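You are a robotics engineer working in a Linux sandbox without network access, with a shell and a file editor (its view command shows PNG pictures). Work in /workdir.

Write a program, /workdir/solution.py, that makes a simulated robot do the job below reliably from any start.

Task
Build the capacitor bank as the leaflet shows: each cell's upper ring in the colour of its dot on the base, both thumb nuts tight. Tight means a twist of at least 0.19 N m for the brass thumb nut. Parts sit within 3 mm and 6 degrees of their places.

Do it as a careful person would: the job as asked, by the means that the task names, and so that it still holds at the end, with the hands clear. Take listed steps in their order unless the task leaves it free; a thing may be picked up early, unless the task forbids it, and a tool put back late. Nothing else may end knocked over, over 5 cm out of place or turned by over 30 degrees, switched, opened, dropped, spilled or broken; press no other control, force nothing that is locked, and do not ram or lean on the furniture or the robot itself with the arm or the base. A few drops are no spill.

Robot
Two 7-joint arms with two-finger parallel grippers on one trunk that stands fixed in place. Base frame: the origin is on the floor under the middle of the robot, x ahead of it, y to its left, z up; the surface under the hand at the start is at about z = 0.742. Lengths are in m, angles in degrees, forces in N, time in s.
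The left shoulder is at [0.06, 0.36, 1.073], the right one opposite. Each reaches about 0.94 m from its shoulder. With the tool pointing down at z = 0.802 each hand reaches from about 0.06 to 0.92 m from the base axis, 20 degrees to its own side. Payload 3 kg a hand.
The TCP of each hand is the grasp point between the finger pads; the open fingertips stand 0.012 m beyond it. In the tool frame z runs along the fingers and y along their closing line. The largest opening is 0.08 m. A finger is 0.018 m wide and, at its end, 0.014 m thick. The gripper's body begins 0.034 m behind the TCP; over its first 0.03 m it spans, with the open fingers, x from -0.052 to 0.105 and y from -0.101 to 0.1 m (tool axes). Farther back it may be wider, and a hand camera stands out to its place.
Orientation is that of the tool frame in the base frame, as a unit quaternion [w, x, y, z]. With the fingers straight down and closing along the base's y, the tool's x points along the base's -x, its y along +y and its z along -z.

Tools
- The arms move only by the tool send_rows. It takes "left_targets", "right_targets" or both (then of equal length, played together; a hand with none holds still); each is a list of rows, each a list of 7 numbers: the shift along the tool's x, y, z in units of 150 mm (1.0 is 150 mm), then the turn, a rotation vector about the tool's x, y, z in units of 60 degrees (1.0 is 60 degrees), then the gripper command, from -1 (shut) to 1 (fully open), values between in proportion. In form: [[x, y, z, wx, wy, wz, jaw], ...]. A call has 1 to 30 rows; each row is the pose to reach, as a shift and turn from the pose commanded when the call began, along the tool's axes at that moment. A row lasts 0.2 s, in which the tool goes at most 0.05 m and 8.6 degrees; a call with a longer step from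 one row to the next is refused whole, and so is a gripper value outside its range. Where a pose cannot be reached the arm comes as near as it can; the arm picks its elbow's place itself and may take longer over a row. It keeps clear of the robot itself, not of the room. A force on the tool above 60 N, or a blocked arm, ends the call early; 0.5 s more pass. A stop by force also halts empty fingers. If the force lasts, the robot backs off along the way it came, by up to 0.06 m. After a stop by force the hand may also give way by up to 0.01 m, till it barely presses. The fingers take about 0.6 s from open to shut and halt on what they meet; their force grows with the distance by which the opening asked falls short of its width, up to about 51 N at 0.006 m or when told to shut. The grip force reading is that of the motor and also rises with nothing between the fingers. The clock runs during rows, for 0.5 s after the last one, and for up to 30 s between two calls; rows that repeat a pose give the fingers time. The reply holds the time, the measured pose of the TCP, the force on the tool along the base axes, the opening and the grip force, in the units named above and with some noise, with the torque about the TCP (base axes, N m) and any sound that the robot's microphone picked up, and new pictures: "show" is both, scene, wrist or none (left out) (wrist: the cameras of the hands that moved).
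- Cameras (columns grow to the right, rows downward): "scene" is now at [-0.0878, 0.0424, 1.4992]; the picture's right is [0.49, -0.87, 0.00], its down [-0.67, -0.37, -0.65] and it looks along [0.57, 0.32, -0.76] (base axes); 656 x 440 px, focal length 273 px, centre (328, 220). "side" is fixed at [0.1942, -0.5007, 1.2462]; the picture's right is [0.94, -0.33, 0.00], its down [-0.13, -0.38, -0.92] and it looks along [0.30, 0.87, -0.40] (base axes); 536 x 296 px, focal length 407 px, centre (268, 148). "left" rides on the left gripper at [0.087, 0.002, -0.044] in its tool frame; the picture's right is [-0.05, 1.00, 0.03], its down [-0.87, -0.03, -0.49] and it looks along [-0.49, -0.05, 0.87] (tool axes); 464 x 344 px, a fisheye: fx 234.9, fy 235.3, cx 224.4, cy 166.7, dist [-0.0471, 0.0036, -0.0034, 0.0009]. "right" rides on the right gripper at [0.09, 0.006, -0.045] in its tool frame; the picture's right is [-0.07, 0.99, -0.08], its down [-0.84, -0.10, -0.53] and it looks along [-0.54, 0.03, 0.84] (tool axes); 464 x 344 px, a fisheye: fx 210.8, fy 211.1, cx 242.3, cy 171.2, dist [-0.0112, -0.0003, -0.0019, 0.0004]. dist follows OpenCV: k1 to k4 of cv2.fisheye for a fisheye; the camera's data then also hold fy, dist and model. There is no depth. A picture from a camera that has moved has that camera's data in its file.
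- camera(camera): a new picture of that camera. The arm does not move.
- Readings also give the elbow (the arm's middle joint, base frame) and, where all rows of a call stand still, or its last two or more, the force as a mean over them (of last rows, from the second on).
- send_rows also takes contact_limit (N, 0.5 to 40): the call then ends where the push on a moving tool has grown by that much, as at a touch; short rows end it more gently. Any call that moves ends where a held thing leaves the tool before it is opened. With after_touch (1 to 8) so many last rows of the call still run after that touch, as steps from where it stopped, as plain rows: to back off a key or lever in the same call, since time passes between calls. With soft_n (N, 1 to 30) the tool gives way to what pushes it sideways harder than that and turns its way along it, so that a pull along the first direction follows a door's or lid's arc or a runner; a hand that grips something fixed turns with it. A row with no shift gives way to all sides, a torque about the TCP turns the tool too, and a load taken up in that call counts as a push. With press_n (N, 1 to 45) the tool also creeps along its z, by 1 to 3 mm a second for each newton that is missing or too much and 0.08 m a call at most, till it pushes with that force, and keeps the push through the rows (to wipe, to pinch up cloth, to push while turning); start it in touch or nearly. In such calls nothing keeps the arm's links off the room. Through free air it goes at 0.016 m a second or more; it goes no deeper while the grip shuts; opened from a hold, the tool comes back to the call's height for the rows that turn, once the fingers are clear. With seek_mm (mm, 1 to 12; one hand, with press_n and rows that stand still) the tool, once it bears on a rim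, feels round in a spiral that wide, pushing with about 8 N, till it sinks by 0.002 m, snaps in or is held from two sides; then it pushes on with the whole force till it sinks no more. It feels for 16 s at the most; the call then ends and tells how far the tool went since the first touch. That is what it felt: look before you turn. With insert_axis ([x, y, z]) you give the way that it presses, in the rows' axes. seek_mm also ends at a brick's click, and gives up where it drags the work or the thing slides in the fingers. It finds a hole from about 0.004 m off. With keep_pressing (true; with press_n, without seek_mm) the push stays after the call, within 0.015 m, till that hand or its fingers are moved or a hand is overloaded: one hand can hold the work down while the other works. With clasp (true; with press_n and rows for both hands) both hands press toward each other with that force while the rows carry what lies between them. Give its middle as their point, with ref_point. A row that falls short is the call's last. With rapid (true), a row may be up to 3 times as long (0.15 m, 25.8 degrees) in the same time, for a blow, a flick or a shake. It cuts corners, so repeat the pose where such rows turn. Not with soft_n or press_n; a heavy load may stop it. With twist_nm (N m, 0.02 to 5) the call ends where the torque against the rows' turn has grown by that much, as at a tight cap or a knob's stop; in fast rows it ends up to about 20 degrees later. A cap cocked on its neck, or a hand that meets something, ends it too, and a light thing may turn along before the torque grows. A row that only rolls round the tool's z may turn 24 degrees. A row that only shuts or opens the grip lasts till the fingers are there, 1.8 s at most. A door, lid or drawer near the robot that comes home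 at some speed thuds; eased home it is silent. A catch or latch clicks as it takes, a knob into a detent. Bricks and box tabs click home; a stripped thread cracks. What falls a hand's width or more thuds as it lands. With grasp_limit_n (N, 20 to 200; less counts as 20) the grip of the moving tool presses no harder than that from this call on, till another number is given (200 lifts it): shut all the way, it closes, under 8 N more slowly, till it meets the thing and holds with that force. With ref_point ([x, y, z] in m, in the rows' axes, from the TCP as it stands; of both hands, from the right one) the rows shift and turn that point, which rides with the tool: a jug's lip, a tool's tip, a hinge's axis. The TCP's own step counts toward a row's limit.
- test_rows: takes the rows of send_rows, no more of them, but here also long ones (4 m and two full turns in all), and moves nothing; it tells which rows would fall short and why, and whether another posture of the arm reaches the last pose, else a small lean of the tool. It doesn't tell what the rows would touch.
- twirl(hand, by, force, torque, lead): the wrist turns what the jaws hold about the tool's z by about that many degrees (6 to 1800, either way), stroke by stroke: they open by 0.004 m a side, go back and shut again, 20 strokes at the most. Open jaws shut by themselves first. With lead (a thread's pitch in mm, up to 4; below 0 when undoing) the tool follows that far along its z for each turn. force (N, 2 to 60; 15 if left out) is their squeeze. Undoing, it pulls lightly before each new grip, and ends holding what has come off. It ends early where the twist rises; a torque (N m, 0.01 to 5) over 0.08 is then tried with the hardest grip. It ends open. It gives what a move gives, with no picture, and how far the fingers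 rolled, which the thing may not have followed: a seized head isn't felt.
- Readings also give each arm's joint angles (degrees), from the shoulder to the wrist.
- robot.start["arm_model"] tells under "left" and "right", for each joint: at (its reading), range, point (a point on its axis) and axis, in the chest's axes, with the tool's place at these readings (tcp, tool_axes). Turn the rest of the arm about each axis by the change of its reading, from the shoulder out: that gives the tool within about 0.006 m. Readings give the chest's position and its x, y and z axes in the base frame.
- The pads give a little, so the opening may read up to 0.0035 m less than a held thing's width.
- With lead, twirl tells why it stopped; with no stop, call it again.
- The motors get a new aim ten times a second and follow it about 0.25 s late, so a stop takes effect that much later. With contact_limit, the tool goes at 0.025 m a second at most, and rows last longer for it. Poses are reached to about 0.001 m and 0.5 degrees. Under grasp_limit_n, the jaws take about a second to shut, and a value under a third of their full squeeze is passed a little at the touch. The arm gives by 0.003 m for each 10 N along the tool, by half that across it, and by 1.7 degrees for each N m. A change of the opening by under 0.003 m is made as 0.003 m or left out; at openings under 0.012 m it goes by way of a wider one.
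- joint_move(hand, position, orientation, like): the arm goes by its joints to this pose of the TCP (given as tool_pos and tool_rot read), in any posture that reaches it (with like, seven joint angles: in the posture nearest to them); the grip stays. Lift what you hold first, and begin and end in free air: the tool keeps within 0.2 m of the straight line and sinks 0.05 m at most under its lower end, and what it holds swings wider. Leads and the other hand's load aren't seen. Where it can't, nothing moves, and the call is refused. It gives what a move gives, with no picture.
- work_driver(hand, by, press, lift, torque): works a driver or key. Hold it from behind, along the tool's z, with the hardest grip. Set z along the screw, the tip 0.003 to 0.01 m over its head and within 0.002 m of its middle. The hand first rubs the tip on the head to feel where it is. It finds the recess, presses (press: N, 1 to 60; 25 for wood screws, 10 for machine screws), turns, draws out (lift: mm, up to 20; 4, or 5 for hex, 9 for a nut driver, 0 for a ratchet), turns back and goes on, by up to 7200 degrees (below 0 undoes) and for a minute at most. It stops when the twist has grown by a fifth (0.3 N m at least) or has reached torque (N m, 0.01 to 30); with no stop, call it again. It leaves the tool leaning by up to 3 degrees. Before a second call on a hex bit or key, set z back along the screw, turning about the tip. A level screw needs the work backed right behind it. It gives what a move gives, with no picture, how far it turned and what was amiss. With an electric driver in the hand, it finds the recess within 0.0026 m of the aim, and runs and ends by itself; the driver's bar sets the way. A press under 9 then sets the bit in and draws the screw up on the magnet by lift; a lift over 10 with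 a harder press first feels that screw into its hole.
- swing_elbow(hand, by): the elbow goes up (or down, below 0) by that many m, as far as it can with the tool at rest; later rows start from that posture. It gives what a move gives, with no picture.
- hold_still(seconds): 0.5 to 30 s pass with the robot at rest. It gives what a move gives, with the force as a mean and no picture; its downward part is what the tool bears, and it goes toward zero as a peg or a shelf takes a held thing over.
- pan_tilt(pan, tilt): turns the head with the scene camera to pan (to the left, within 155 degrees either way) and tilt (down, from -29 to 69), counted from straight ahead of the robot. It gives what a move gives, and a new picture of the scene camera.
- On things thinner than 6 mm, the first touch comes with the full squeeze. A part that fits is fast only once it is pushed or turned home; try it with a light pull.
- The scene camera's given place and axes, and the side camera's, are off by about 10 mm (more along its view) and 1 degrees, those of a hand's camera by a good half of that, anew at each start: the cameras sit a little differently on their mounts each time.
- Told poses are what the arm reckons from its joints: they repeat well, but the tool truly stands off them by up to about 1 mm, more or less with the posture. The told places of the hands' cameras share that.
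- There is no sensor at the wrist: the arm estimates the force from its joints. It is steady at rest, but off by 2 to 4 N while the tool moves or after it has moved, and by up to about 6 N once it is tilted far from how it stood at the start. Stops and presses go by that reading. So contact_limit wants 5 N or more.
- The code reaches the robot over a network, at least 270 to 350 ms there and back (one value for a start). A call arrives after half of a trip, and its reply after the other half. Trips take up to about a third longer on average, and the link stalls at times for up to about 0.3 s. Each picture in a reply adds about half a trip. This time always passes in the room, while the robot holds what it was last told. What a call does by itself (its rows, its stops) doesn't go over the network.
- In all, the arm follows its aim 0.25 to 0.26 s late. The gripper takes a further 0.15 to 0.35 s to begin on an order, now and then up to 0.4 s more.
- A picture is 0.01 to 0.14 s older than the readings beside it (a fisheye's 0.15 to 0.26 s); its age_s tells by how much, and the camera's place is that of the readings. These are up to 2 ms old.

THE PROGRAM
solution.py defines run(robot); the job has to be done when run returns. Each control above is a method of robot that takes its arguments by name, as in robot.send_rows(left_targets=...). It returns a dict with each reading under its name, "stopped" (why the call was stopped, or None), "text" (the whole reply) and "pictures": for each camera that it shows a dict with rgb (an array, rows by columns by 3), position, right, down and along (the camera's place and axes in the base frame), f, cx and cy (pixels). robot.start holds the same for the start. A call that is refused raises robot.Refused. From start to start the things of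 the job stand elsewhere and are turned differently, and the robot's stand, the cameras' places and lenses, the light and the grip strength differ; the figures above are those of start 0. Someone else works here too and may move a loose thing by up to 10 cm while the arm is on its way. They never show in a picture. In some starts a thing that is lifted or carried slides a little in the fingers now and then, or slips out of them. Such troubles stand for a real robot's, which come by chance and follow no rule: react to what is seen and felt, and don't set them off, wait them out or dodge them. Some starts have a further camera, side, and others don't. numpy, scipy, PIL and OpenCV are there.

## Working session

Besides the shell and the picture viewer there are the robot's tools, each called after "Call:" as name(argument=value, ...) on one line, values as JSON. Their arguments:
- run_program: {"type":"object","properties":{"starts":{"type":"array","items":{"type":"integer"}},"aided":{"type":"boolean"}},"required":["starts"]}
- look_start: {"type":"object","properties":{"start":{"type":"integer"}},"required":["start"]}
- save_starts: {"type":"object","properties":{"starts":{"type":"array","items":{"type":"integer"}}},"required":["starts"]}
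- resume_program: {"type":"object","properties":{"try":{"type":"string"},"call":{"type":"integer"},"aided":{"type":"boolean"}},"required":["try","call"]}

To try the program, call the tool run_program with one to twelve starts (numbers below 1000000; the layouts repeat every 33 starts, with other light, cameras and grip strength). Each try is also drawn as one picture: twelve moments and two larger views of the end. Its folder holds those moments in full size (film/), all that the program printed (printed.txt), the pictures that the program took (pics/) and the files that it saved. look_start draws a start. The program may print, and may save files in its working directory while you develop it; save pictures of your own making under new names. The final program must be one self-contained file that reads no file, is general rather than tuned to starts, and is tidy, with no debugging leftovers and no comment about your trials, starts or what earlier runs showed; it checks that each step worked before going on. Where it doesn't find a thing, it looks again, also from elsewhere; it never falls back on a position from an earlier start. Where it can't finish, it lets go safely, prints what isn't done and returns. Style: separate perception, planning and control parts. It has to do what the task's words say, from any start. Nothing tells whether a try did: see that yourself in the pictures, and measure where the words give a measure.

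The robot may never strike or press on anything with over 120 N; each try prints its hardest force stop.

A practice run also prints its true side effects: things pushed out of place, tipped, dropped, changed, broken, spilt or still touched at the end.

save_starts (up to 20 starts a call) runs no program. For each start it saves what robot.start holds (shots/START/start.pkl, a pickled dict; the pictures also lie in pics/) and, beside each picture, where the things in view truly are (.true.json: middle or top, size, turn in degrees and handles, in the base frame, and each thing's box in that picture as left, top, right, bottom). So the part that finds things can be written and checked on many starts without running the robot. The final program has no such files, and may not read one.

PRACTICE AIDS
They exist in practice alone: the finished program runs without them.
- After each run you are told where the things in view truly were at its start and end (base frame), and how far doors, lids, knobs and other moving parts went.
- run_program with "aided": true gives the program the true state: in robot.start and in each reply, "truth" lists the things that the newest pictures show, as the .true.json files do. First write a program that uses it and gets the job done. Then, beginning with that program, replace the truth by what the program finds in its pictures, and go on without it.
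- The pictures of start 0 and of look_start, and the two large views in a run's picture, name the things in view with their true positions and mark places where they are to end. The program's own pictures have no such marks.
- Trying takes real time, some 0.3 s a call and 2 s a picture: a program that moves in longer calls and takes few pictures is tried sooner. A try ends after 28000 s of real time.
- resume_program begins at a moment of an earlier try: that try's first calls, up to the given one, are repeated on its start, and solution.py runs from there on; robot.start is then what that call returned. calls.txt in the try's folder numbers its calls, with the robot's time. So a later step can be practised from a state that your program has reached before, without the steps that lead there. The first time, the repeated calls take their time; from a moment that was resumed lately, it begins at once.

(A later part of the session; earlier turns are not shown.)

```bash
cd /workdir; cat src/a_head.py src/b_shapes.py
```

```text
"""Builds the capacitor bank of the leaflet with a two-armed robot.

Parts of this file: geometry and the kit's shapes, perception (hand cameras), planning (reach,
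clearance, grasps), control (one arm's moves) and the job (the leaflet's steps, each one checked).
Lengths are in m and angles in degrees, except for joint vectors, which are in radians.
"""
import itertools
from dataclasses import dataclass, field, replace
from functools import cached_property, lru_cache
from operator import itemgetter

import cv2
import numpy as np
from scipy import fft, ndimage
from scipy.optimize import least_squares
from scipy.spatial.transform import Rotation

# ======================================================================================
# Geometry
# ======================================================================================

MM = 0.001
X, Y, Z = np.eye(3)
TOOL_DOWN = np.diag([-1.0, 1.0, -1.0])
inverse = np.linalg.inv
length = np.linalg.norm
first = itemgetter(0)


class Trouble(Exception):
    """A step did not work out."""


def unit(v):
    return v / (length(v, axis=-1, keepdims=True) + 1e-12)


def turn(axis, degrees):
    return Rotation.from_rotvec(np.radians(degrees)[..., None] * np.asarray(axis, float)).as_matrix()


def pose(position=(0, 0, 0), rotation=np.eye(3)):
    """A pose as a 4 x 4 matrix, or a stack of them."""
    result = np.zeros(np.broadcast_shapes(np.shape(position)[:-1], np.shape(rotation)[:-2]) + (4, 4))
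    result[..., :3, :3], result[..., :3, 3], result[..., 3, 3] = rotation, position, 1
    return result


def shifted(frame, offset):
    return pose(offset) @ frame


def carry(frame, points):
    """Points given in a frame (or in each of a stack of frames), in that frame's parent."""
    points = np.asarray(points, float)
    if frame.ndim == 2:
        return points @ frame[:3, :3].T + frame[:3, 3]
    return points @ frame[:, :3, :3].transpose(0, 2, 1) + frame[:, None, :3, 3]


def heading(v):
    return np.degrees(np.arctan2(v[1], v[0]))


def angle_between(a, b):
    return np.degrees(np.arccos(np.clip(np.sum(unit(a) * unit(b), axis=-1), -1, 1)))


def rotation_vector(rotation):
    return Rotation.from_matrix(rotation).as_rotvec(degrees=True)


def blend(a, b, share):
    """The pose that lies a share of the straight way from a to b."""
    swing = turn(rotation_vector(b[:3, :3] @ a[:3, :3].T), share)
    return pose(a[:3, 3] + share * (b[:3, 3] - a[:3, 3]), swing @ a[:3, :3])


def is_near(a, b, within):
    """Whether two poses agree that closely, up to a hand's width from their origins."""
    return length(carry(a, 0.05 * np.eye(3)) - carry(b, 0.05 * np.eye(3)), axis=1).max() < within


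def tool_rotation(yaw, pitch=0.0, roll=0.0):
    """Fingers down, the camera facing along yaw; pitch swings the fingers that way too."""
    return turn(Z, yaw) @ turn(Y, -pitch) @ turn(X, roll) @ TOOL_DOWN


def lattice(*axes):
    return np.stack(np.meshgrid(*axes, indexing="ij"), axis=-1)


@dataclass
class Solid:
    """A box, or a cylinder about its frame's z, with half sizes along the frame's axes."""
    frame: np.ndarray
    half: tuple
    round: bool = False
    holes: tuple = ()  # (x, y, radius) of bores along z that can be seen through

    def moved(self, frame):
        return Solid(frame @ self.frame, self.half, self.round, self.holes)

    def local(self, points):
        return (points - self.frame[:3, 3]) @ self.frame[:3, :3]

    def distance(self, points):
        local = np.abs(self.local(points))
        if self.round:
            beyond = np.stack([np.hypot(local[..., 0], local[..., 1]) - self.half[0], local[..., 2] - self.half[2]], -1)
        else:
            beyond = local - self.half
        return length(np.maximum(beyond, 0), axis=-1) + np.minimum(beyond.max(-1), 0)

    def hides(self, eye, points):
        """Which points lie behind this solid as seen from the eye."""
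        start, half = self.local(eye), np.maximum(np.array(self.half) - 0.3 * MM, 0)
        way = self.local(points) - start + 1e-12
        a, b = (-half - start) / way, (half - start) / way
        enter, leave = np.minimum(a, b).max(-1), np.minimum(np.maximum(a, b).min(-1), 1)
        if self.round:
            speed = (way[..., :2] ** 2).sum(-1)
            nearest = -(way[..., :2] @ start[:2]) / speed
            chord = np.sqrt(np.maximum(nearest ** 2 - (start[:2] @ start[:2] - half[0] ** 2) / speed, 0))
            enter, leave = np.maximum(enter, nearest - chord), np.minimum(leave, nearest + chord)
        hidden = np.maximum(enter, 0) < leave
        for x, y, radius in self.holes:
            ends = [length(start[:2] + t[..., None] * way[..., :2] - [x, y], axis=-1) for t in (enter, leave)]
            hidden &= np.maximum(*ends) > radius + 0.1 * MM
        return hidden


PAINTS = ["blue", "red", "copper", "brass", "black", "dark", "white"]


class Shape:
    """A thing's surface, sampled for comparison with pictures. It is put together in mm.

    An edge sample holds a point, the edge's direction and the normals of the faces on either side;
    a marked one shows also where it is no outline. A spot holds a point and its normal, and has a paint.
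    """

    def __init__(self, scale=1.0, spacing=2.0):
        self.unit, self.spacing = scale * MM, spacing
        self.solids, self.edges, self.marked = [], np.zeros((0, 4, 3)), np.zeros(0, bool)
        self.spots, self.paints = np.zeros((0, 2, 3)), np.zeros(0, str)

    def steps(self, start, end, coarse=1):
        count = max(1, round(length(np.subtract(end, start)) / self.spacing / coarse))
        return np.linspace(start, end, 2 * count + 1)[1::2]

    def add_edges(self, points, direction, one_side, other_side, marked=True):
        rows = np.stack(np.broadcast_arrays(points * self.unit, direction, one_side, other_side), -2).reshape(-1, 4, 3)
        self.edges, self.marked = np.r_[self.edges, rows], np.r_[self.marked, np.full(len(rows), marked)]

    def add_spots(self, points, normals, paint):
        rows = np.stack(np.broadcast_arrays(points * self.unit, normals), -2).reshape(-1, 2, 3)
        self.spots, self.paints = np.r_[self.spots, rows], np.r_[self.paints, np.full(len(rows), paint)]

    def spokes(self, radius, coarse=1, least=12):
        angles = np.linspace(0, 2 * np.pi, max(least, round(2 * np.pi * radius / self.spacing / coarse)), endpoint=False)
        return np.stack([np.cos(angles), np.sin(angles), 0 * angles], -1)

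    def turned(self, profile, centre=(0, 0, 0)):
        """Adds a round body: (radius, height, paint of what follows), up its outside and inward on top."""
        corners, paints = np.array([row[:2] for row in profile], float), [row[2] for row in profile]
        normals = unit(np.diff(corners, axis=0) @ [[0, -1], [1, 0]])
        for k, (normal, start, end) in enumerate(zip(normals, corners, corners[1:])):
            if k:
                out, before = self.spokes(start[0]), normals[k - 1]
                self.add_edges(centre + start[0] * out + start[1] * Z, np.cross(Z, out), before[0] * out + before[1] * Z,
                               normal[0] * out + normal[1] * Z, paints[k] != paints[k - 1] or normal @ before < 0.3)
            for radius, height in self.steps(start, end, 2):
                out = self.spokes(radius, 2.5, 8)
                self.add_spots(centre + radius * out + height * Z, normal[0] * out + normal[1] * Z, paints[k])
            if end[1] > start[1]:
                out, radius = self.spokes(0, least=40), min(start[0], end[0])
                sides = [(normal[0] * out + normal[1] * Z) @ turn(Z, angle) for angle in (-4.5, 4.5)]
                points = np.array([centre + r * out + height * Z for r, height in self.steps(start, end)])
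                self.add_edges(points, normal[0] * Z - normal[1] * out, *sides, marked=False)
                self.solids.append(Solid(pose((centre + (start[1] + end[1]) / 2 * Z) * self.unit),
                                         np.array([radius, radius, (end[1] - start[1]) / 2]) * self.unit, True))
        return self

    def plate(self, size, paint, holes=(), chamfer=0.0, centre=(0, 0, 0)):
        """Adds a box with chamfered bores (x, y, radius) along z."""
        half, axes = np.array(size) / 2, np.eye(3)
        for k, one, other in itertools.product(range(3), (-1, 1), (-1, 1)):
            sides = one * axes[k - 1], other * axes[k - 2]
            self.add_edges(centre + self.steps(*[half * (sum(sides) + end * axes[k]) for end in (-1, 1)]), axes[k], *sides,
                           marked=paint != "copper")  # on copper a glint hides the edge
        for k, side in itertools.product(range(3), (-1, 1)):
            points = lattice(*[[side * h] if i == k else self.steps(-h, h, 2) for i, h in enumerate(half)]).reshape(-1, 3)
            for x, y, radius in holes:
                points = points[length(points[:, :2] - [x, y], axis=1) > radius + chamfer + 0.5]
            self.add_spots(centre + points, side * axes[k], paint)
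        for (x, y, radius), side in itertools.product(holes, (-1, 1)):
            out, mouth = self.spokes(radius, least=30), np.add(centre, [x, y, side * half[2]])
            slope = unit(side * Z - out)
            self.add_edges(mouth + (radius + chamfer) * out, np.cross(Z, out), side * Z, slope)
            self.add_edges(mouth + radius * out - side * chamfer * Z, np.cross(Z, out), slope, -out, False)
        self.solids.append(Solid(pose(np.array(centre) * self.unit), half * self.unit, False, np.array(holes) * self.unit))
        return self

    def join(self, other, frame):
        """Adds another shape's edges and solids at a pose."""
        edges = other.edges @ frame[:3, :3].T
        edges[:, 0] += frame[:3, 3]
        self.edges, self.marked = np.r_[self.edges, edges], np.r_[self.marked, other.marked]
        self.solids += [solid.moved(frame) for solid in other.solids]
        return self

    @cached_property
    def painted_spots(self):
        """Some spots of each paint, and the index of that paint."""
        order = np.random.default_rng(0).permutation(len(self.spots))
        chosen = [(i, k) for k, paint in enumerate(PAINTS) for i in order[self.paints[order] == paint][:60]]
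        return self.spots[[i for i, _ in chosen]], np.array([k for _, k in chosen])

    @cached_property
    def balls(self):
        """Points of the surface as balls without a radius, for clearance."""
        points = self.edges[:, 0]
        points = points[np.unique(np.rint(points / (5 * MM)), axis=0, return_index=True)[1]]
        return np.c_[points, np.zeros(len(points))]

    @cached_property
    def top(self):
        """The edge samples and the spots' points of the widest face that looks up."""
        face = self.spots[self.spots[:, 1, 2] > 0.99, 0]
        height = face[np.argmax(length(face[:, :2], axis=1)), 2]
        return self.edges[abs(self.edges[:, 0, 2] - height) < 1e-6], face[abs(face[:, 2] - height) < 1e-6]

    def facing(self, eye):
        """The edge samples that show from a place in the shape's frame, and which of them are outlines."""
        fronts = np.einsum("nij,nj->ni", self.edges[:, 2:], eye - self.edges[:, 0]) > 0
        shown = (fronts[:, 0] != fronts[:, 1]) | (self.marked & fronts.all(1))
        for solid in self.solids:
            shown[shown] = ~solid.hides(eye, self.edges[shown, 0])
        return self.edges[shown], ~fronts[shown].all(1)


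# ======================================================================================
# The kit and the hand
# ======================================================================================
# The kit's sizes are nominal and in mm; its one common scale is measured on the base. The base's frame
# lies on its top face between the rods, with x from the red end to the black end and the dots at -y.
# Every other part has its frame in its middle; a cell's z points to its red ring.

PITCH = 42
SEATS = (np.arange(6) - 2.5) * PITCH
DOTS = np.array([[x, -31.6, 0.0] for x in SEATS])
RODS = (-142, 142)
POCKETS = (-2 * PITCH, 0, 2 * PITCH)
ROD_HEIGHT, SPACER_HEIGHT, POCKET_HEIGHT, BASE_HEIGHT = 98, 16, 3.9, 14
SIZES = {"link": (67.7, 19.75, 6), "frame": (308, 50, 9), "bar": (308, 28, 8), "cell": (35, 35, 78),
         "red post": (20, 20, 22), "black post": (20, 20, 22), "nut": (26, 26, 13)}
COUNTS = {"link": 5, "frame": 1, "bar": 1, "cell": 6, "red post": 1, "black post": 1, "nut": 2}
BEAMS = ("frame", "bar")
PLATES = ("link", *BEAMS)
CELL_BODY, CELL_IN_TRAY = 64, 43

# The workplace is built round its grey mat: corners (m) of what is fixed, from the mat's middle.
FURNITURE = {"bench": ((-1, -0.212, -0.05), (1.5, 1, 0)),
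             "wall": ((-1, -1.5, -1), (-0.437, 1, 2)),
             "back wall": ((-1, 0.48, -1), (2, 1, 2)),
             "instruments": ((0.475, 0.045, 0), (1.5, 0.2, 0.1)),
             "fuse holder": ((0.445, 0.085, 0), (0.48, 0.135, 0.05)),
             "wiring chart": ((0.55, 0.2, 0), (1.5, 1, 0.35))}
LEAFLET_LEAN = 60


def with_dots(shape):
    for dot, paint in zip(DOTS, itertools.cycle(["red", "black"])):
        shape.turned([(5.5, 0, ""), (4.5, 0, paint), (0, 0, "")], dot)
    return shape


def base_shape(scale):
    shape = with_dots(Shape(scale).plate((314.5, 75, BASE_HEIGHT), "", centre=(0, 0, -BASE_HEIGHT / 2)))
    for x in RODS:
        shape.turned([(9, 0, ""), (8, 0, "black"), (8, SPACER_HEIGHT, "black"), (2.8, SPACER_HEIGHT, ""),
                      (2.8, ROD_HEIGHT, ""), (0, ROD_HEIGHT, "")], x * X)
    for x, end in itertools.product(POCKETS, (-1, 1)):
        shape.plate((2.6, 27, POCKET_HEIGHT), "", centre=(x + 36.15 * end, 0, POCKET_HEIGHT / 2))
        for y in (-12.2, 12.2):
            shape.plate((16.7, 2.6, POCKET_HEIGHT), "", centre=(x + 26.5 * end, y, POCKET_HEIGHT / 2))
    return shape


def mat_shape():
    return Shape(spacing=12).plate((770, 380, 0.1), "")


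def tray_shape(scale):
    return Shape(scale, 4).plate((207, 133, 22), "black", [(x, y, 19.5) for x in (-72, 0, 72) for y in (-35, 35)])


def kit_shapes(scale):
    def post(paint):
        return Shape(scale, 1.2).turned([(0, -11, "brass"), (9.8, -11, "brass"), (9.8, -5.5, "brass"), (4.9, -5.5, paint),
                                         (4.9, 9, paint), (3.4, 11, paint), (0, 11, "")])

    rod_holes = [(x, 0, 3.8) for x in RODS]
    return {
        "link": Shape(scale).plate(SIZES["link"], "copper", [(-21, 0, 4.4), (21, 0, 4.4)], 1),
        "frame": Shape(scale, 3).plate(SIZES["frame"], "dark", rod_holes + [(x, 0, 18.15) for x in SEATS], 1.5),
        "bar": Shape(scale).plate(SIZES["bar"], "white", rod_holes + [(x, 0, 5.8) for x in SEATS[::5]], 1.5),
        "cell": Shape(scale, 2.5).turned([
            (0, -39, ""), (2.9, -38.8, ""), (2.9, -34, ""), (7.9, -34, ""), (7.9, -32, "black"), (16.1, -32, "black"),
            (17.4, -30.7, "black"), (17.4, -24, "blue"), (17.4, 24, "red"), (17.4, 30.7, "red"), (16.1, 32, "red"),
            (7.9, 32, ""), (7.9, 34, ""), (2.9, 34, ""), (2.9, 38.8, ""), (0, 39, "")]),
        "red post": post("red"),
        "black post": post("black"),
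        "nut": Shape(scale, 1.5).turned([(0, -6.5, ""), (3.3, -6.5, "brass"), (7, -6.5, "brass"), (7, -2.5, "brass"),
                                         (12.6, -2.5, "brass"), (12.6, 6.5, "brass"), (3.3, 6.5, ""), (0, 6.5, "")])}


MAX_OPENING = 80 * MM
FINGERTIP = 12 * MM


def mirrored(low, high):
    """A box of one finger and its twin on the other."""
    return [(np.array(low), np.array(high)),
            (np.array([low[0], -high[1], low[2]]), np.array([high[0], -low[1], high[2]]))]


def finger_boxes(opening):
    """The fingers as boxes (lowest and highest corner) in the tool's frame."""
    boxes = []
    for half_x, y0, y1, z0, z1 in ((9, 0, 14, -6, 12), (9, 8, 20, -16, -6), (10, 12, 27, -35, -16)):
        boxes += mirrored([-half_x * MM, opening / 2 + y0 * MM, z0 * MM], [half_x * MM, opening / 2 + y1 * MM, z1 * MM])
    return boxes


def sight_blockers(opening):
    palm = Solid(pose([0, 0, -0.072]), (0.024, 0.105, 0.039))
    return [palm] + [Solid(pose((low + high) / 2), (high - low) / 2 + 2 * MM) for low, high in finger_boxes(opening)]


def box_balls(low, high, rounding, spacing):
    """Balls (x, y, z, radius) that line a box with rounded edges."""
    low, high = np.asarray(low) + rounding, np.asarray(high) - rounding
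    grid = lattice(*[np.linspace(a, b, int(np.ceil((b - a) / spacing)) + 1) for a, b in zip(low, high)])
    outside = np.ones(grid.shape[:3], bool)
    outside[1:-1, 1:-1, 1:-1] = False
    return np.c_[grid[outside], np.full(outside.sum(), rounding)]


def chain_balls(start, end, radius, count):
    return np.c_[np.linspace(start, end, count), np.full(count, radius)]


def moved_balls(frame, balls):
    return np.c_[carry(frame, balls[:, :3]), balls[:, 3]]


def finger_balls(opening, stouter=0.0):
    wider = [stouter, stouter, 0]
    return np.vstack([box_balls(low - wider, high + wider, 0.0, 5 * MM) for low, high in finger_boxes(opening)])


def palm_balls():
    """The hand behind the fingers in the tool's frame: palm, rear box, camera on its bracket, wrist."""
    camera = moved_balls(pose([0.096, 0, -0.064], turn(Y, -34)), box_balls([-15, -18, -15], [15, 18, 15], 2, 7) * MM)
    return np.vstack([box_balls([-21, -102, -104], [21, 102, -34], 8, 10) * MM,
                      box_balls([-30, -40, -104], [30, 40, -44], 12, 14) * MM,
                      box_balls([-52, -18, -83], [-26, 18, -42], 1, 7) * MM,
                      camera, chain_balls(camera[:, :3].mean(0), [0.025, 0, -0.097], 7 * MM, 9),
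                      chain_balls([0, 0, -140], [0, 0, -200], 48, 4) * MM,
                      chain_balls([0, -89, -113], [0, 89, -113], 13, 14) * MM,
                      chain_balls([0, -72, -134], [0, 72, -134], 24, 9) * MM])


PALM = palm_balls()
```

```bash
cd /workdir && cat src/c_view.py src/d_fit.py src/d_gcal.py
```

```text
# ======================================================================================
# Perception: cameras
# ======================================================================================

GAMMA = 2.2


def ramp(values, start, end):
    return np.clip((values - start) / (end - start), 0, 1)


def sample(image, pixels, method=cv2.INTER_LINEAR):
    flat = np.asarray(pixels, np.float32).reshape(-1, pixels.shape[-2], 2)
    return cv2.remap(image, flat, None, method).reshape(pixels.shape[:-1] + image.shape[2:])


class View:
    """A picture of a hand's fisheye camera, with the place from which it was taken."""

    def __init__(self, picture, eye, opening):
        axes = np.array([picture[k] for k in ("right", "down", "along")], float).T
        self.told = pose(picture["position"], Rotation.from_matrix(axes).as_matrix())
        self.eye, self.opening = eye, opening
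        self.drift = np.eye(4)  # by how much the arm misjudges its pose, where the picture tells that
        self.rgb = self.balanced(picture["rgb"].astype(np.float32))
        self.light = cv2.GaussianBlur(self.rgb ** GAMMA, (0, 0), 0.6)

    @staticmethod
    def balanced(rgb):
        """Takes the colour cast out: most of what lies under the camera is grey or white."""
        pixels = rgb[:230:3, 70:-70:3].reshape(-1, 3)
        pixels = pixels[(pixels.min(1) > 25) & (pixels.max(1) < 245)]
        if len(pixels) < 100:
            return rgb
        tint = np.log(pixels) - np.log(pixels).mean(1, keepdims=True)
        cast = np.median(tint, axis=0)
        for width in (0.2, 0.1):
            cast = np.average(tint, 0, np.exp(-((tint - cast) ** 2).sum(1) / width ** 2) + 1e-9)
        return rgb * np.exp(-cast).astype(np.float32)

    @cached_property
    def paints(self):
        """For each pixel, how much it looks like each of the PAINTS (0 to 255)."""
        hue, depth, value = cv2.split(cv2.cvtColor(self.light ** (1 / GAMMA), cv2.COLOR_RGB2HSV))
        hue, depth = (hue + 60) % 360 - 60, depth * ramp(value, 0, 25)
        value = value / np.median(value[:230, 70:-70])
        glare = 0.35 * ramp(value, 1.3, 1.8) * ramp(hue, 5, 15) * ramp(hue, 80, 65) * ramp(depth, 0.05, 0.12)
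        maps = [ramp(hue, 203, 215) * ramp(hue, 255, 240) * ramp(depth, 0.25, 0.5),
                ramp(hue, -30, -15) * ramp(hue, 20, 12) * ramp(depth, 0.15, 0.45),
                np.maximum(ramp(hue, 10, 17) * ramp(hue, 38, 28) * ramp(depth, 0.4, 0.7), glare),
                np.maximum(ramp(hue, 26, 35) * ramp(hue, 64, 50) * ramp(depth, 0.15, 0.6), glare),
                ramp(value, 0.95, 0.45) * ramp(depth, 0.75, 0.45),
                ramp(value, 1.2, 0.4) * ramp(depth, 0.4, 0.2),
                ramp(value, 0.8, 1.5) * ramp(depth, 0.3, 0.15)]
        return (255 * np.dstack(maps)).astype(np.uint8)

    def paint_at(self, points, paint):
        """How much the points look like a paint (an index, or one for each point), and which are in sight."""
        column, row = np.moveaxis(np.clip(np.rint(self.project(points)), 0, self.eye.size - 1).astype(int), -1, 0)
        return self.paints[row, column, paint] / 255, self.eye.free_sight(round(self.opening, 2))[row, column]

    @property
    def frame(self):
        return self.drift @ self.told @ self.eye.correction

    @property
    def place(self):
        return self.frame[:3, 3]

    @property
    def tool(self):
        return self.drift @ self.told @ inverse(self.eye.told_mount)

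    def project(self, points):
        return self.eye.project(carry(inverse(self.frame), points))

    def colours(self, points):
        return sample(self.rgb, self.project(points))

    def shows(self, points, solids=()):
        """Which points lie in the picture and are hidden neither by the hand nor by the solids."""
        seen = self.eye.shows(carry(inverse(self.tool), points), self.opening)
        for solid in solids:
            seen &= ~solid.hides(self.place, points)
        return seen


class Eye:
    """A hand camera's lens and its mount on the tool, which calibrate() corrects."""

    def __init__(self, picture, tool):
        self.focal = np.array([picture["f"], picture["fy"]])
        self.centre = np.array([picture["cx"], picture["cy"]])
        self.bend = np.r_[np.asarray(picture["dist"])[::-1], 1.0]
        self.size = np.array(picture["rgb"].shape[1::-1])
        self.correction = np.eye(4)
        self.told_mount = inverse(tool) @ View(picture, self, MAX_OPENING).told

    @property
    def mount(self):
        return self.told_mount @ self.correction

    def project(self, points):
        radius = np.sqrt(points[..., :1] ** 2 + points[..., 1:2] ** 2) + 1e-12
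        angle = np.minimum(np.arctan2(radius, points[..., 2:]), 1.5)
        return points[..., :2] * (angle * np.polyval(self.bend, angle ** 2) / radius) * self.focal + self.centre

    def rays(self, pixels):
        flat = (np.asarray(pixels, float) - self.centre) / self.focal
        angle = radius = length(flat, axis=-1, keepdims=True) + 1e-12
        for _ in range(8):
            angle = radius / np.polyval(self.bend, angle ** 2)
        return np.concatenate([flat / radius * np.sin(angle), np.cos(angle)], axis=-1)

    def shows(self, points, opening):
        """Which points, given in the tool's frame, can be seen past the palm and the fingers."""
        local = carry(inverse(self.mount), points)
        pixels = self.project(local)
        seen = ((pixels > 4) & (pixels < self.size - 5)).all(-1) & (angle_between(local, Z) < 59)
        for solid in sight_blockers(opening):
            seen &= ~solid.hides(self.mount[:3, 3], points)
        return seen

    @lru_cache(maxsize=None)
    def free_sight(self, opening):
        """Which pixels look past the hand."""
        pixels = lattice(np.arange(0.5, self.size[1], 2), np.arange(0.5, self.size[0], 2))[..., ::-1]
        return np.kron(self.shows(carry(self.mount, self.rays(pixels)), opening), np.ones((2, 2), bool))


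def level_map(view, frame, x_range, y_range, step):
    """The picture redrawn on the x-y plane of a frame: the grid's points and their colours."""
    points = carry(frame, lattice(np.arange(*x_range, step), np.arange(*y_range, step), [0.0])[:, :, 0])
    return points, view.colours(points)


def peaks(score, size, least, count):
    """Indices of the highest local maxima, best first."""
    found = np.argwhere((score == ndimage.maximum_filter(score, size)) & (score > least))
    return found[np.argsort(-score[tuple(found.T)])][:count]


# ======================================================================================
# Perception: fitting a shape to the edges in pictures
# ======================================================================================

@dataclass
class Match:
    """A shape's edge samples in one view, with the nearest edges of the picture."""
    points: np.ndarray
    across: np.ndarray
    found: np.ndarray
    trust: np.ndarray
    outline: np.ndarray


def match_edges(view, shape, into_camera, reach, screens):
    """Looks for the picture's edges up to reach pixels beside those of the shape."""
    edges, outline = shape.facing(inverse(into_camera)[:3, 3])
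    seen = view.shows(carry(view.frame @ into_camera, edges[:, 0]), screens)
    edges, outline = edges[seen], outline[seen]
    if len(edges) < 5:
        return None
    pixels = view.eye.project(carry(into_camera, edges[:, 0]))
    along = unit(view.eye.project(carry(into_camera, edges[:, 0] + 0.1 * MM * edges[:, 1])) - pixels)
    across, offsets = along @ [[0, 1], [-1, 0]], np.arange(-reach - 1, reach + 1.1, 0.5)
    lines = pixels[:, None] + offsets[:, None] * across[:, None]
    beside = [sample(view.light, lines + side * along[:, None], cv2.INTER_LANCZOS4) for side in (-0.8, 0.8)]
    light, askew = np.mean(beside, 0), length(beside[1] - beside[0], axis=-1)[:, 2:-2] / 1.6
    slope, colours = length(light[:, 2:] - light[:, :-2], axis=-1), np.maximum(light, 0) ** (1 / GAMMA)
    before, here, after = slope[:, :-2], slope[:, 1:-1], slope[:, 2:]
    offsets = offsets[2:-2] + 0.25 * (after - before) / np.maximum(2 * here - before - after, 1e-6)
    contrast = length(colours[:, 3:-1] - colours[:, 1:-3], axis=-1) / (3 + 0.035 * colours[:, 2:-2].mean(-1))
    contrast *= ((here >= before) & (here > after)) * ramp(askew / (here + 1e-6), 0.9, 0.4)
    best = np.arange(len(edges)), np.argmax(contrast / (1.5 + contrast) / (1 + 2 * (offsets / reach) ** 2), axis=1)
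    found = (pixels * across).sum(1) + np.clip(offsets[best], -reach - 1, reach + 1)
    return Match(edges[:, 0], across, found, contrast[best] ** 3 / (1 + contrast[best] ** 3), outline)


def align(shape, views, into_cameras, spread, reaches, screens=()):
    """Finds the values for which the shape's edges fall on those of the pictures.

    into_cameras maps values to the shape's pose in each camera; the values are expected within about
    spread of zero. Returns them, their covariance, and the share of the outline that is borne out.
    """
    values, covariance, support = np.zeros(len(spread)), np.diag(spread ** 2), 0.0
    for reach in reaches:
        matches = [match_edges(view, shape, frame, reach, screens) for view, frame in zip(views, into_cameras(values))]
        if not any(matches):
            return values, covariance, 0.0

        def misses(trial):
            return np.concatenate([(view.eye.project(carry(frame, match.points)) * match.across).sum(1) - match.found
                                   for view, frame, match in zip(views, into_cameras(trial), matches) if match])

        trust = np.concatenate([match.trust for match in matches if match])
        worth = np.concatenate([np.where(match.outline, 1.0, 0.6) for match in matches if match])
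        miss = left = misses(values)
        slopes = np.stack([misses(values + step) - miss for step in np.diag(spread) * 1e-3], 1) * 1e3
        for tolerance in (0.6, 0.4, 0.3, 0.25, 0.25):
            weighted = slopes.T * (2 * trust * worth / (1 + (left / (tolerance * reach)) ** 2) ** 1.5)
            doubt = inverse(weighted @ slopes + np.eye(len(spread)))
            step = -doubt @ (weighted @ miss + values / spread)
            left = miss + slopes @ step
        values, covariance = values + step * spread, doubt * np.outer(spread, spread)
        support = np.average(trust / (1 + (left / 1.1) ** 6), weights=worth)
    return values, covariance, support


def nudged(frame, values, pivot):
    """The frame, shifted along and turned about the axes of a pivot frame by six values."""
    return pivot @ pose(values[:3], turn(values[3:6], 1)) @ inverse(pivot) @ frame


COARSE, FINE = (9, 7, 5, 4, 3, 2, 2), (4, 3, 2, 2)
LEVEL = np.array([5 * MM, 5 * MM, 0.3 * MM, 0.05, 0.05, 5])
FREE = np.array([5 * MM, 5 * MM, 3 * MM, 5, 5, 5])
SEATED = np.array([MM, MM, 0.03 * MM, 0.02, 0.02, 1])
DRIFT = np.array([MM, MM, 0.5 * MM, 0.05, 0.05, 0.4])


def fit(shape, guess, views, spread=LEVEL, reaches=FINE, screens=(), pivot=None):
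    """The shape's pose near a guess, and how well the pictures bear it out (0 to 1)."""
    pivot = pose(guess[:3, 3]) if pivot is None else pivot
    cameras = inverse(np.array([view.frame for view in views]))
    values, _, support = align(shape, views, lambda v: cameras @ nudged(guess, v, pivot), spread, reaches, screens)
    return nudged(guess, values, pivot), support


# ======================================================================================
# Perception: the base's dots, and the calibration of the cameras on them
# ======================================================================================

def spot_strength(image, radius):
    """How far each pixel stands out over all of a ring around it."""
    image = cv2.GaussianBlur(image, (0, 0), radius / 5)
    ring = np.rint(radius * np.array([turn(Z, a)[:2, 0] for a in range(0, 360, 45)])).astype(int)
    return np.min([image - np.roll(image, offset, (0, 1)) for offset in ring], axis=0)


def find_base(view, centre, reach):
    """The frame and the scale of a base whose six dots show near a point, or None."""
    points, colours = level_map(view, pose(centre), (-reach, reach), (-reach, reach), MM)
    logs = np.log(colours + 8)
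    red, dark = spot_strength(logs[..., 0] - logs[..., 1], 6), spot_strength(-logs[..., 0], 6)
    reds = peaks(red, 9, 0.1, 40)
    red, dark = ndimage.maximum_filter(red, 5), ndimage.maximum_filter(dark, 5)
    best, row = 0.07, None
    for one, five in itertools.permutations(reds, 2):
        cells = np.rint(one + (five - one) * np.arange(6)[:, None] / 4).astype(int)
        if 0.8 < length(five - one) / (4 * PITCH) < 1.22 and 0 <= cells.min() and cells.max() < len(red):
            score = np.sort(np.r_[red[tuple(cells[::2].T)], dark[tuple(cells[1::2].T)]])[:2].mean()
            if score > best:
                best, row = score, points[tuple(cells.T)]
    if row is None:
        return None
    scale, rotation = length(row[5] - row[0]) / (5 * PITCH * MM), turn(Z, heading(row[5] - row[0]))
    return pose(row.mean(0) - rotation @ DOTS.mean(0) * scale * MM, rotation), scale


def resized(frame, factor):
    return frame @ np.diag([factor, factor, factor, 1.0])


def locate_dots(view, centre):
    """The pixels at the middles of the six dots, or None."""
    found = find_base(view, centre, 0.2)
    if found is None:
        return None
    frame, support = fit(with_dots(Shape(spacing=1.2)), resized(*found), [view], FREE, (2, 2, 2))
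    return view.project(carry(frame, DOTS * MM)) if support > 0.6 else None


def dot_pixels(eye, tools, base, values):
    """Where the dots appear from each tool pose.

    The values change the base (shift, heading, size) and the camera's mount (shift, turn).
    """
    base = resized(nudged(base, np.r_[values[:3], 0, 0, values[3]], pose(base[:3, 3])), 1 + values[4])
    cameras = tools @ eye.told_mount @ pose(values[5:8], turn(values[8:], 1))
    return eye.project(carry(inverse(cameras) @ base, DOTS * MM))


CALIBRATION_SPREAD = np.array([0.1, 0.1, 0.05, 20, 0.2, 0.01, 0.01, 0.02, 1.5, 1.5, 1.5])


def dot_weights(eye, tools, base):
    """For each view, what turns its misses into independent ones: the told tool pose is a little off, too."""
    wobbles = [pose(step[:3], turn(step[3:], 1)) for step in np.diag([0.25 * MM] * 3 + [0.04] * 3)]
    still = dot_pixels(eye, tools, base, np.zeros(11))
    slopes = np.stack([dot_pixels(eye, tools @ wobble, base, np.zeros(11)) - still for wobble in wobbles], -1)
    slopes = slopes.reshape(len(tools), 12, 6)
    return inverse(np.linalg.cholesky(0.08 ** 2 * np.eye(12) + slopes @ slopes.transpose(0, 2, 1)))


def most_telling(eye, tools, base, count):
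    """Indices of those tool poses from which the dots pin the camera's mount down best."""
    slopes = np.stack([dot_pixels(eye, tools, base, step) - dot_pixels(eye, tools, base, 0 * step)
                       for step in np.diag(CALIBRATION_SPREAD) * 1e-4], axis=-1).reshape(len(tools), 12, 11) * 1e4
    slopes = dot_weights(eye, tools, base) @ slopes
    gains = slopes.transpose(0, 2, 1) @ slopes
    matter = (CALIBRATION_SPREAD * [0, 0, 1, 0.002, 0.15, 1, 1, 1, 0.002, 0.002, 0.002]) ** 2
    known, chosen = np.eye(11), []
    for _ in range(min(count, len(tools))):
        doubt = np.einsum("nii,i->n", inverse(known + gains), matter)
        doubt[chosen] = np.inf
        chosen.append(int(np.argmin(doubt)))
        known = known + gains[chosen[-1]]
    return chosen


def calibrate(eye, views, base, scale, base_known):
    """Corrects the camera's mount from views of the dots. Returns the base's frame and scale, or None."""
    seen = [(view.tool, locate_dots(view, base[:3, 3])) for view in views]
    seen, sized = [pair for pair in seen if pair[1] is not None], resized(base, scale)
    spread = CALIBRATION_SPREAD.copy()
    if base_known:
        spread[2], spread[4] = MM, 0.002
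    while len(seen) >= 7:
        tools, pixels = map(np.array, zip(*seen))
        weights = dot_weights(eye, tools, sized)

        def misses(values):
            return (weights @ (dot_pixels(eye, tools, sized, values) - pixels).reshape(-1, 12, 1))[..., 0]

        values = least_squares(lambda v: np.r_[misses(v * spread).ravel(), v], np.zeros(11), method="lm").x * spread
        worst = np.sqrt((misses(values) ** 2).mean(1))
        if worst.max() < 3:
            eye.correction = pose(values[5:8], turn(values[8:], 1))
            return pose(base[:3, 3] + values[:3], turn(Z, values[3]) @ base[:3, :3]), scale * (1 + values[4])
        del seen[int(np.argmax(worst))]
    return None
```

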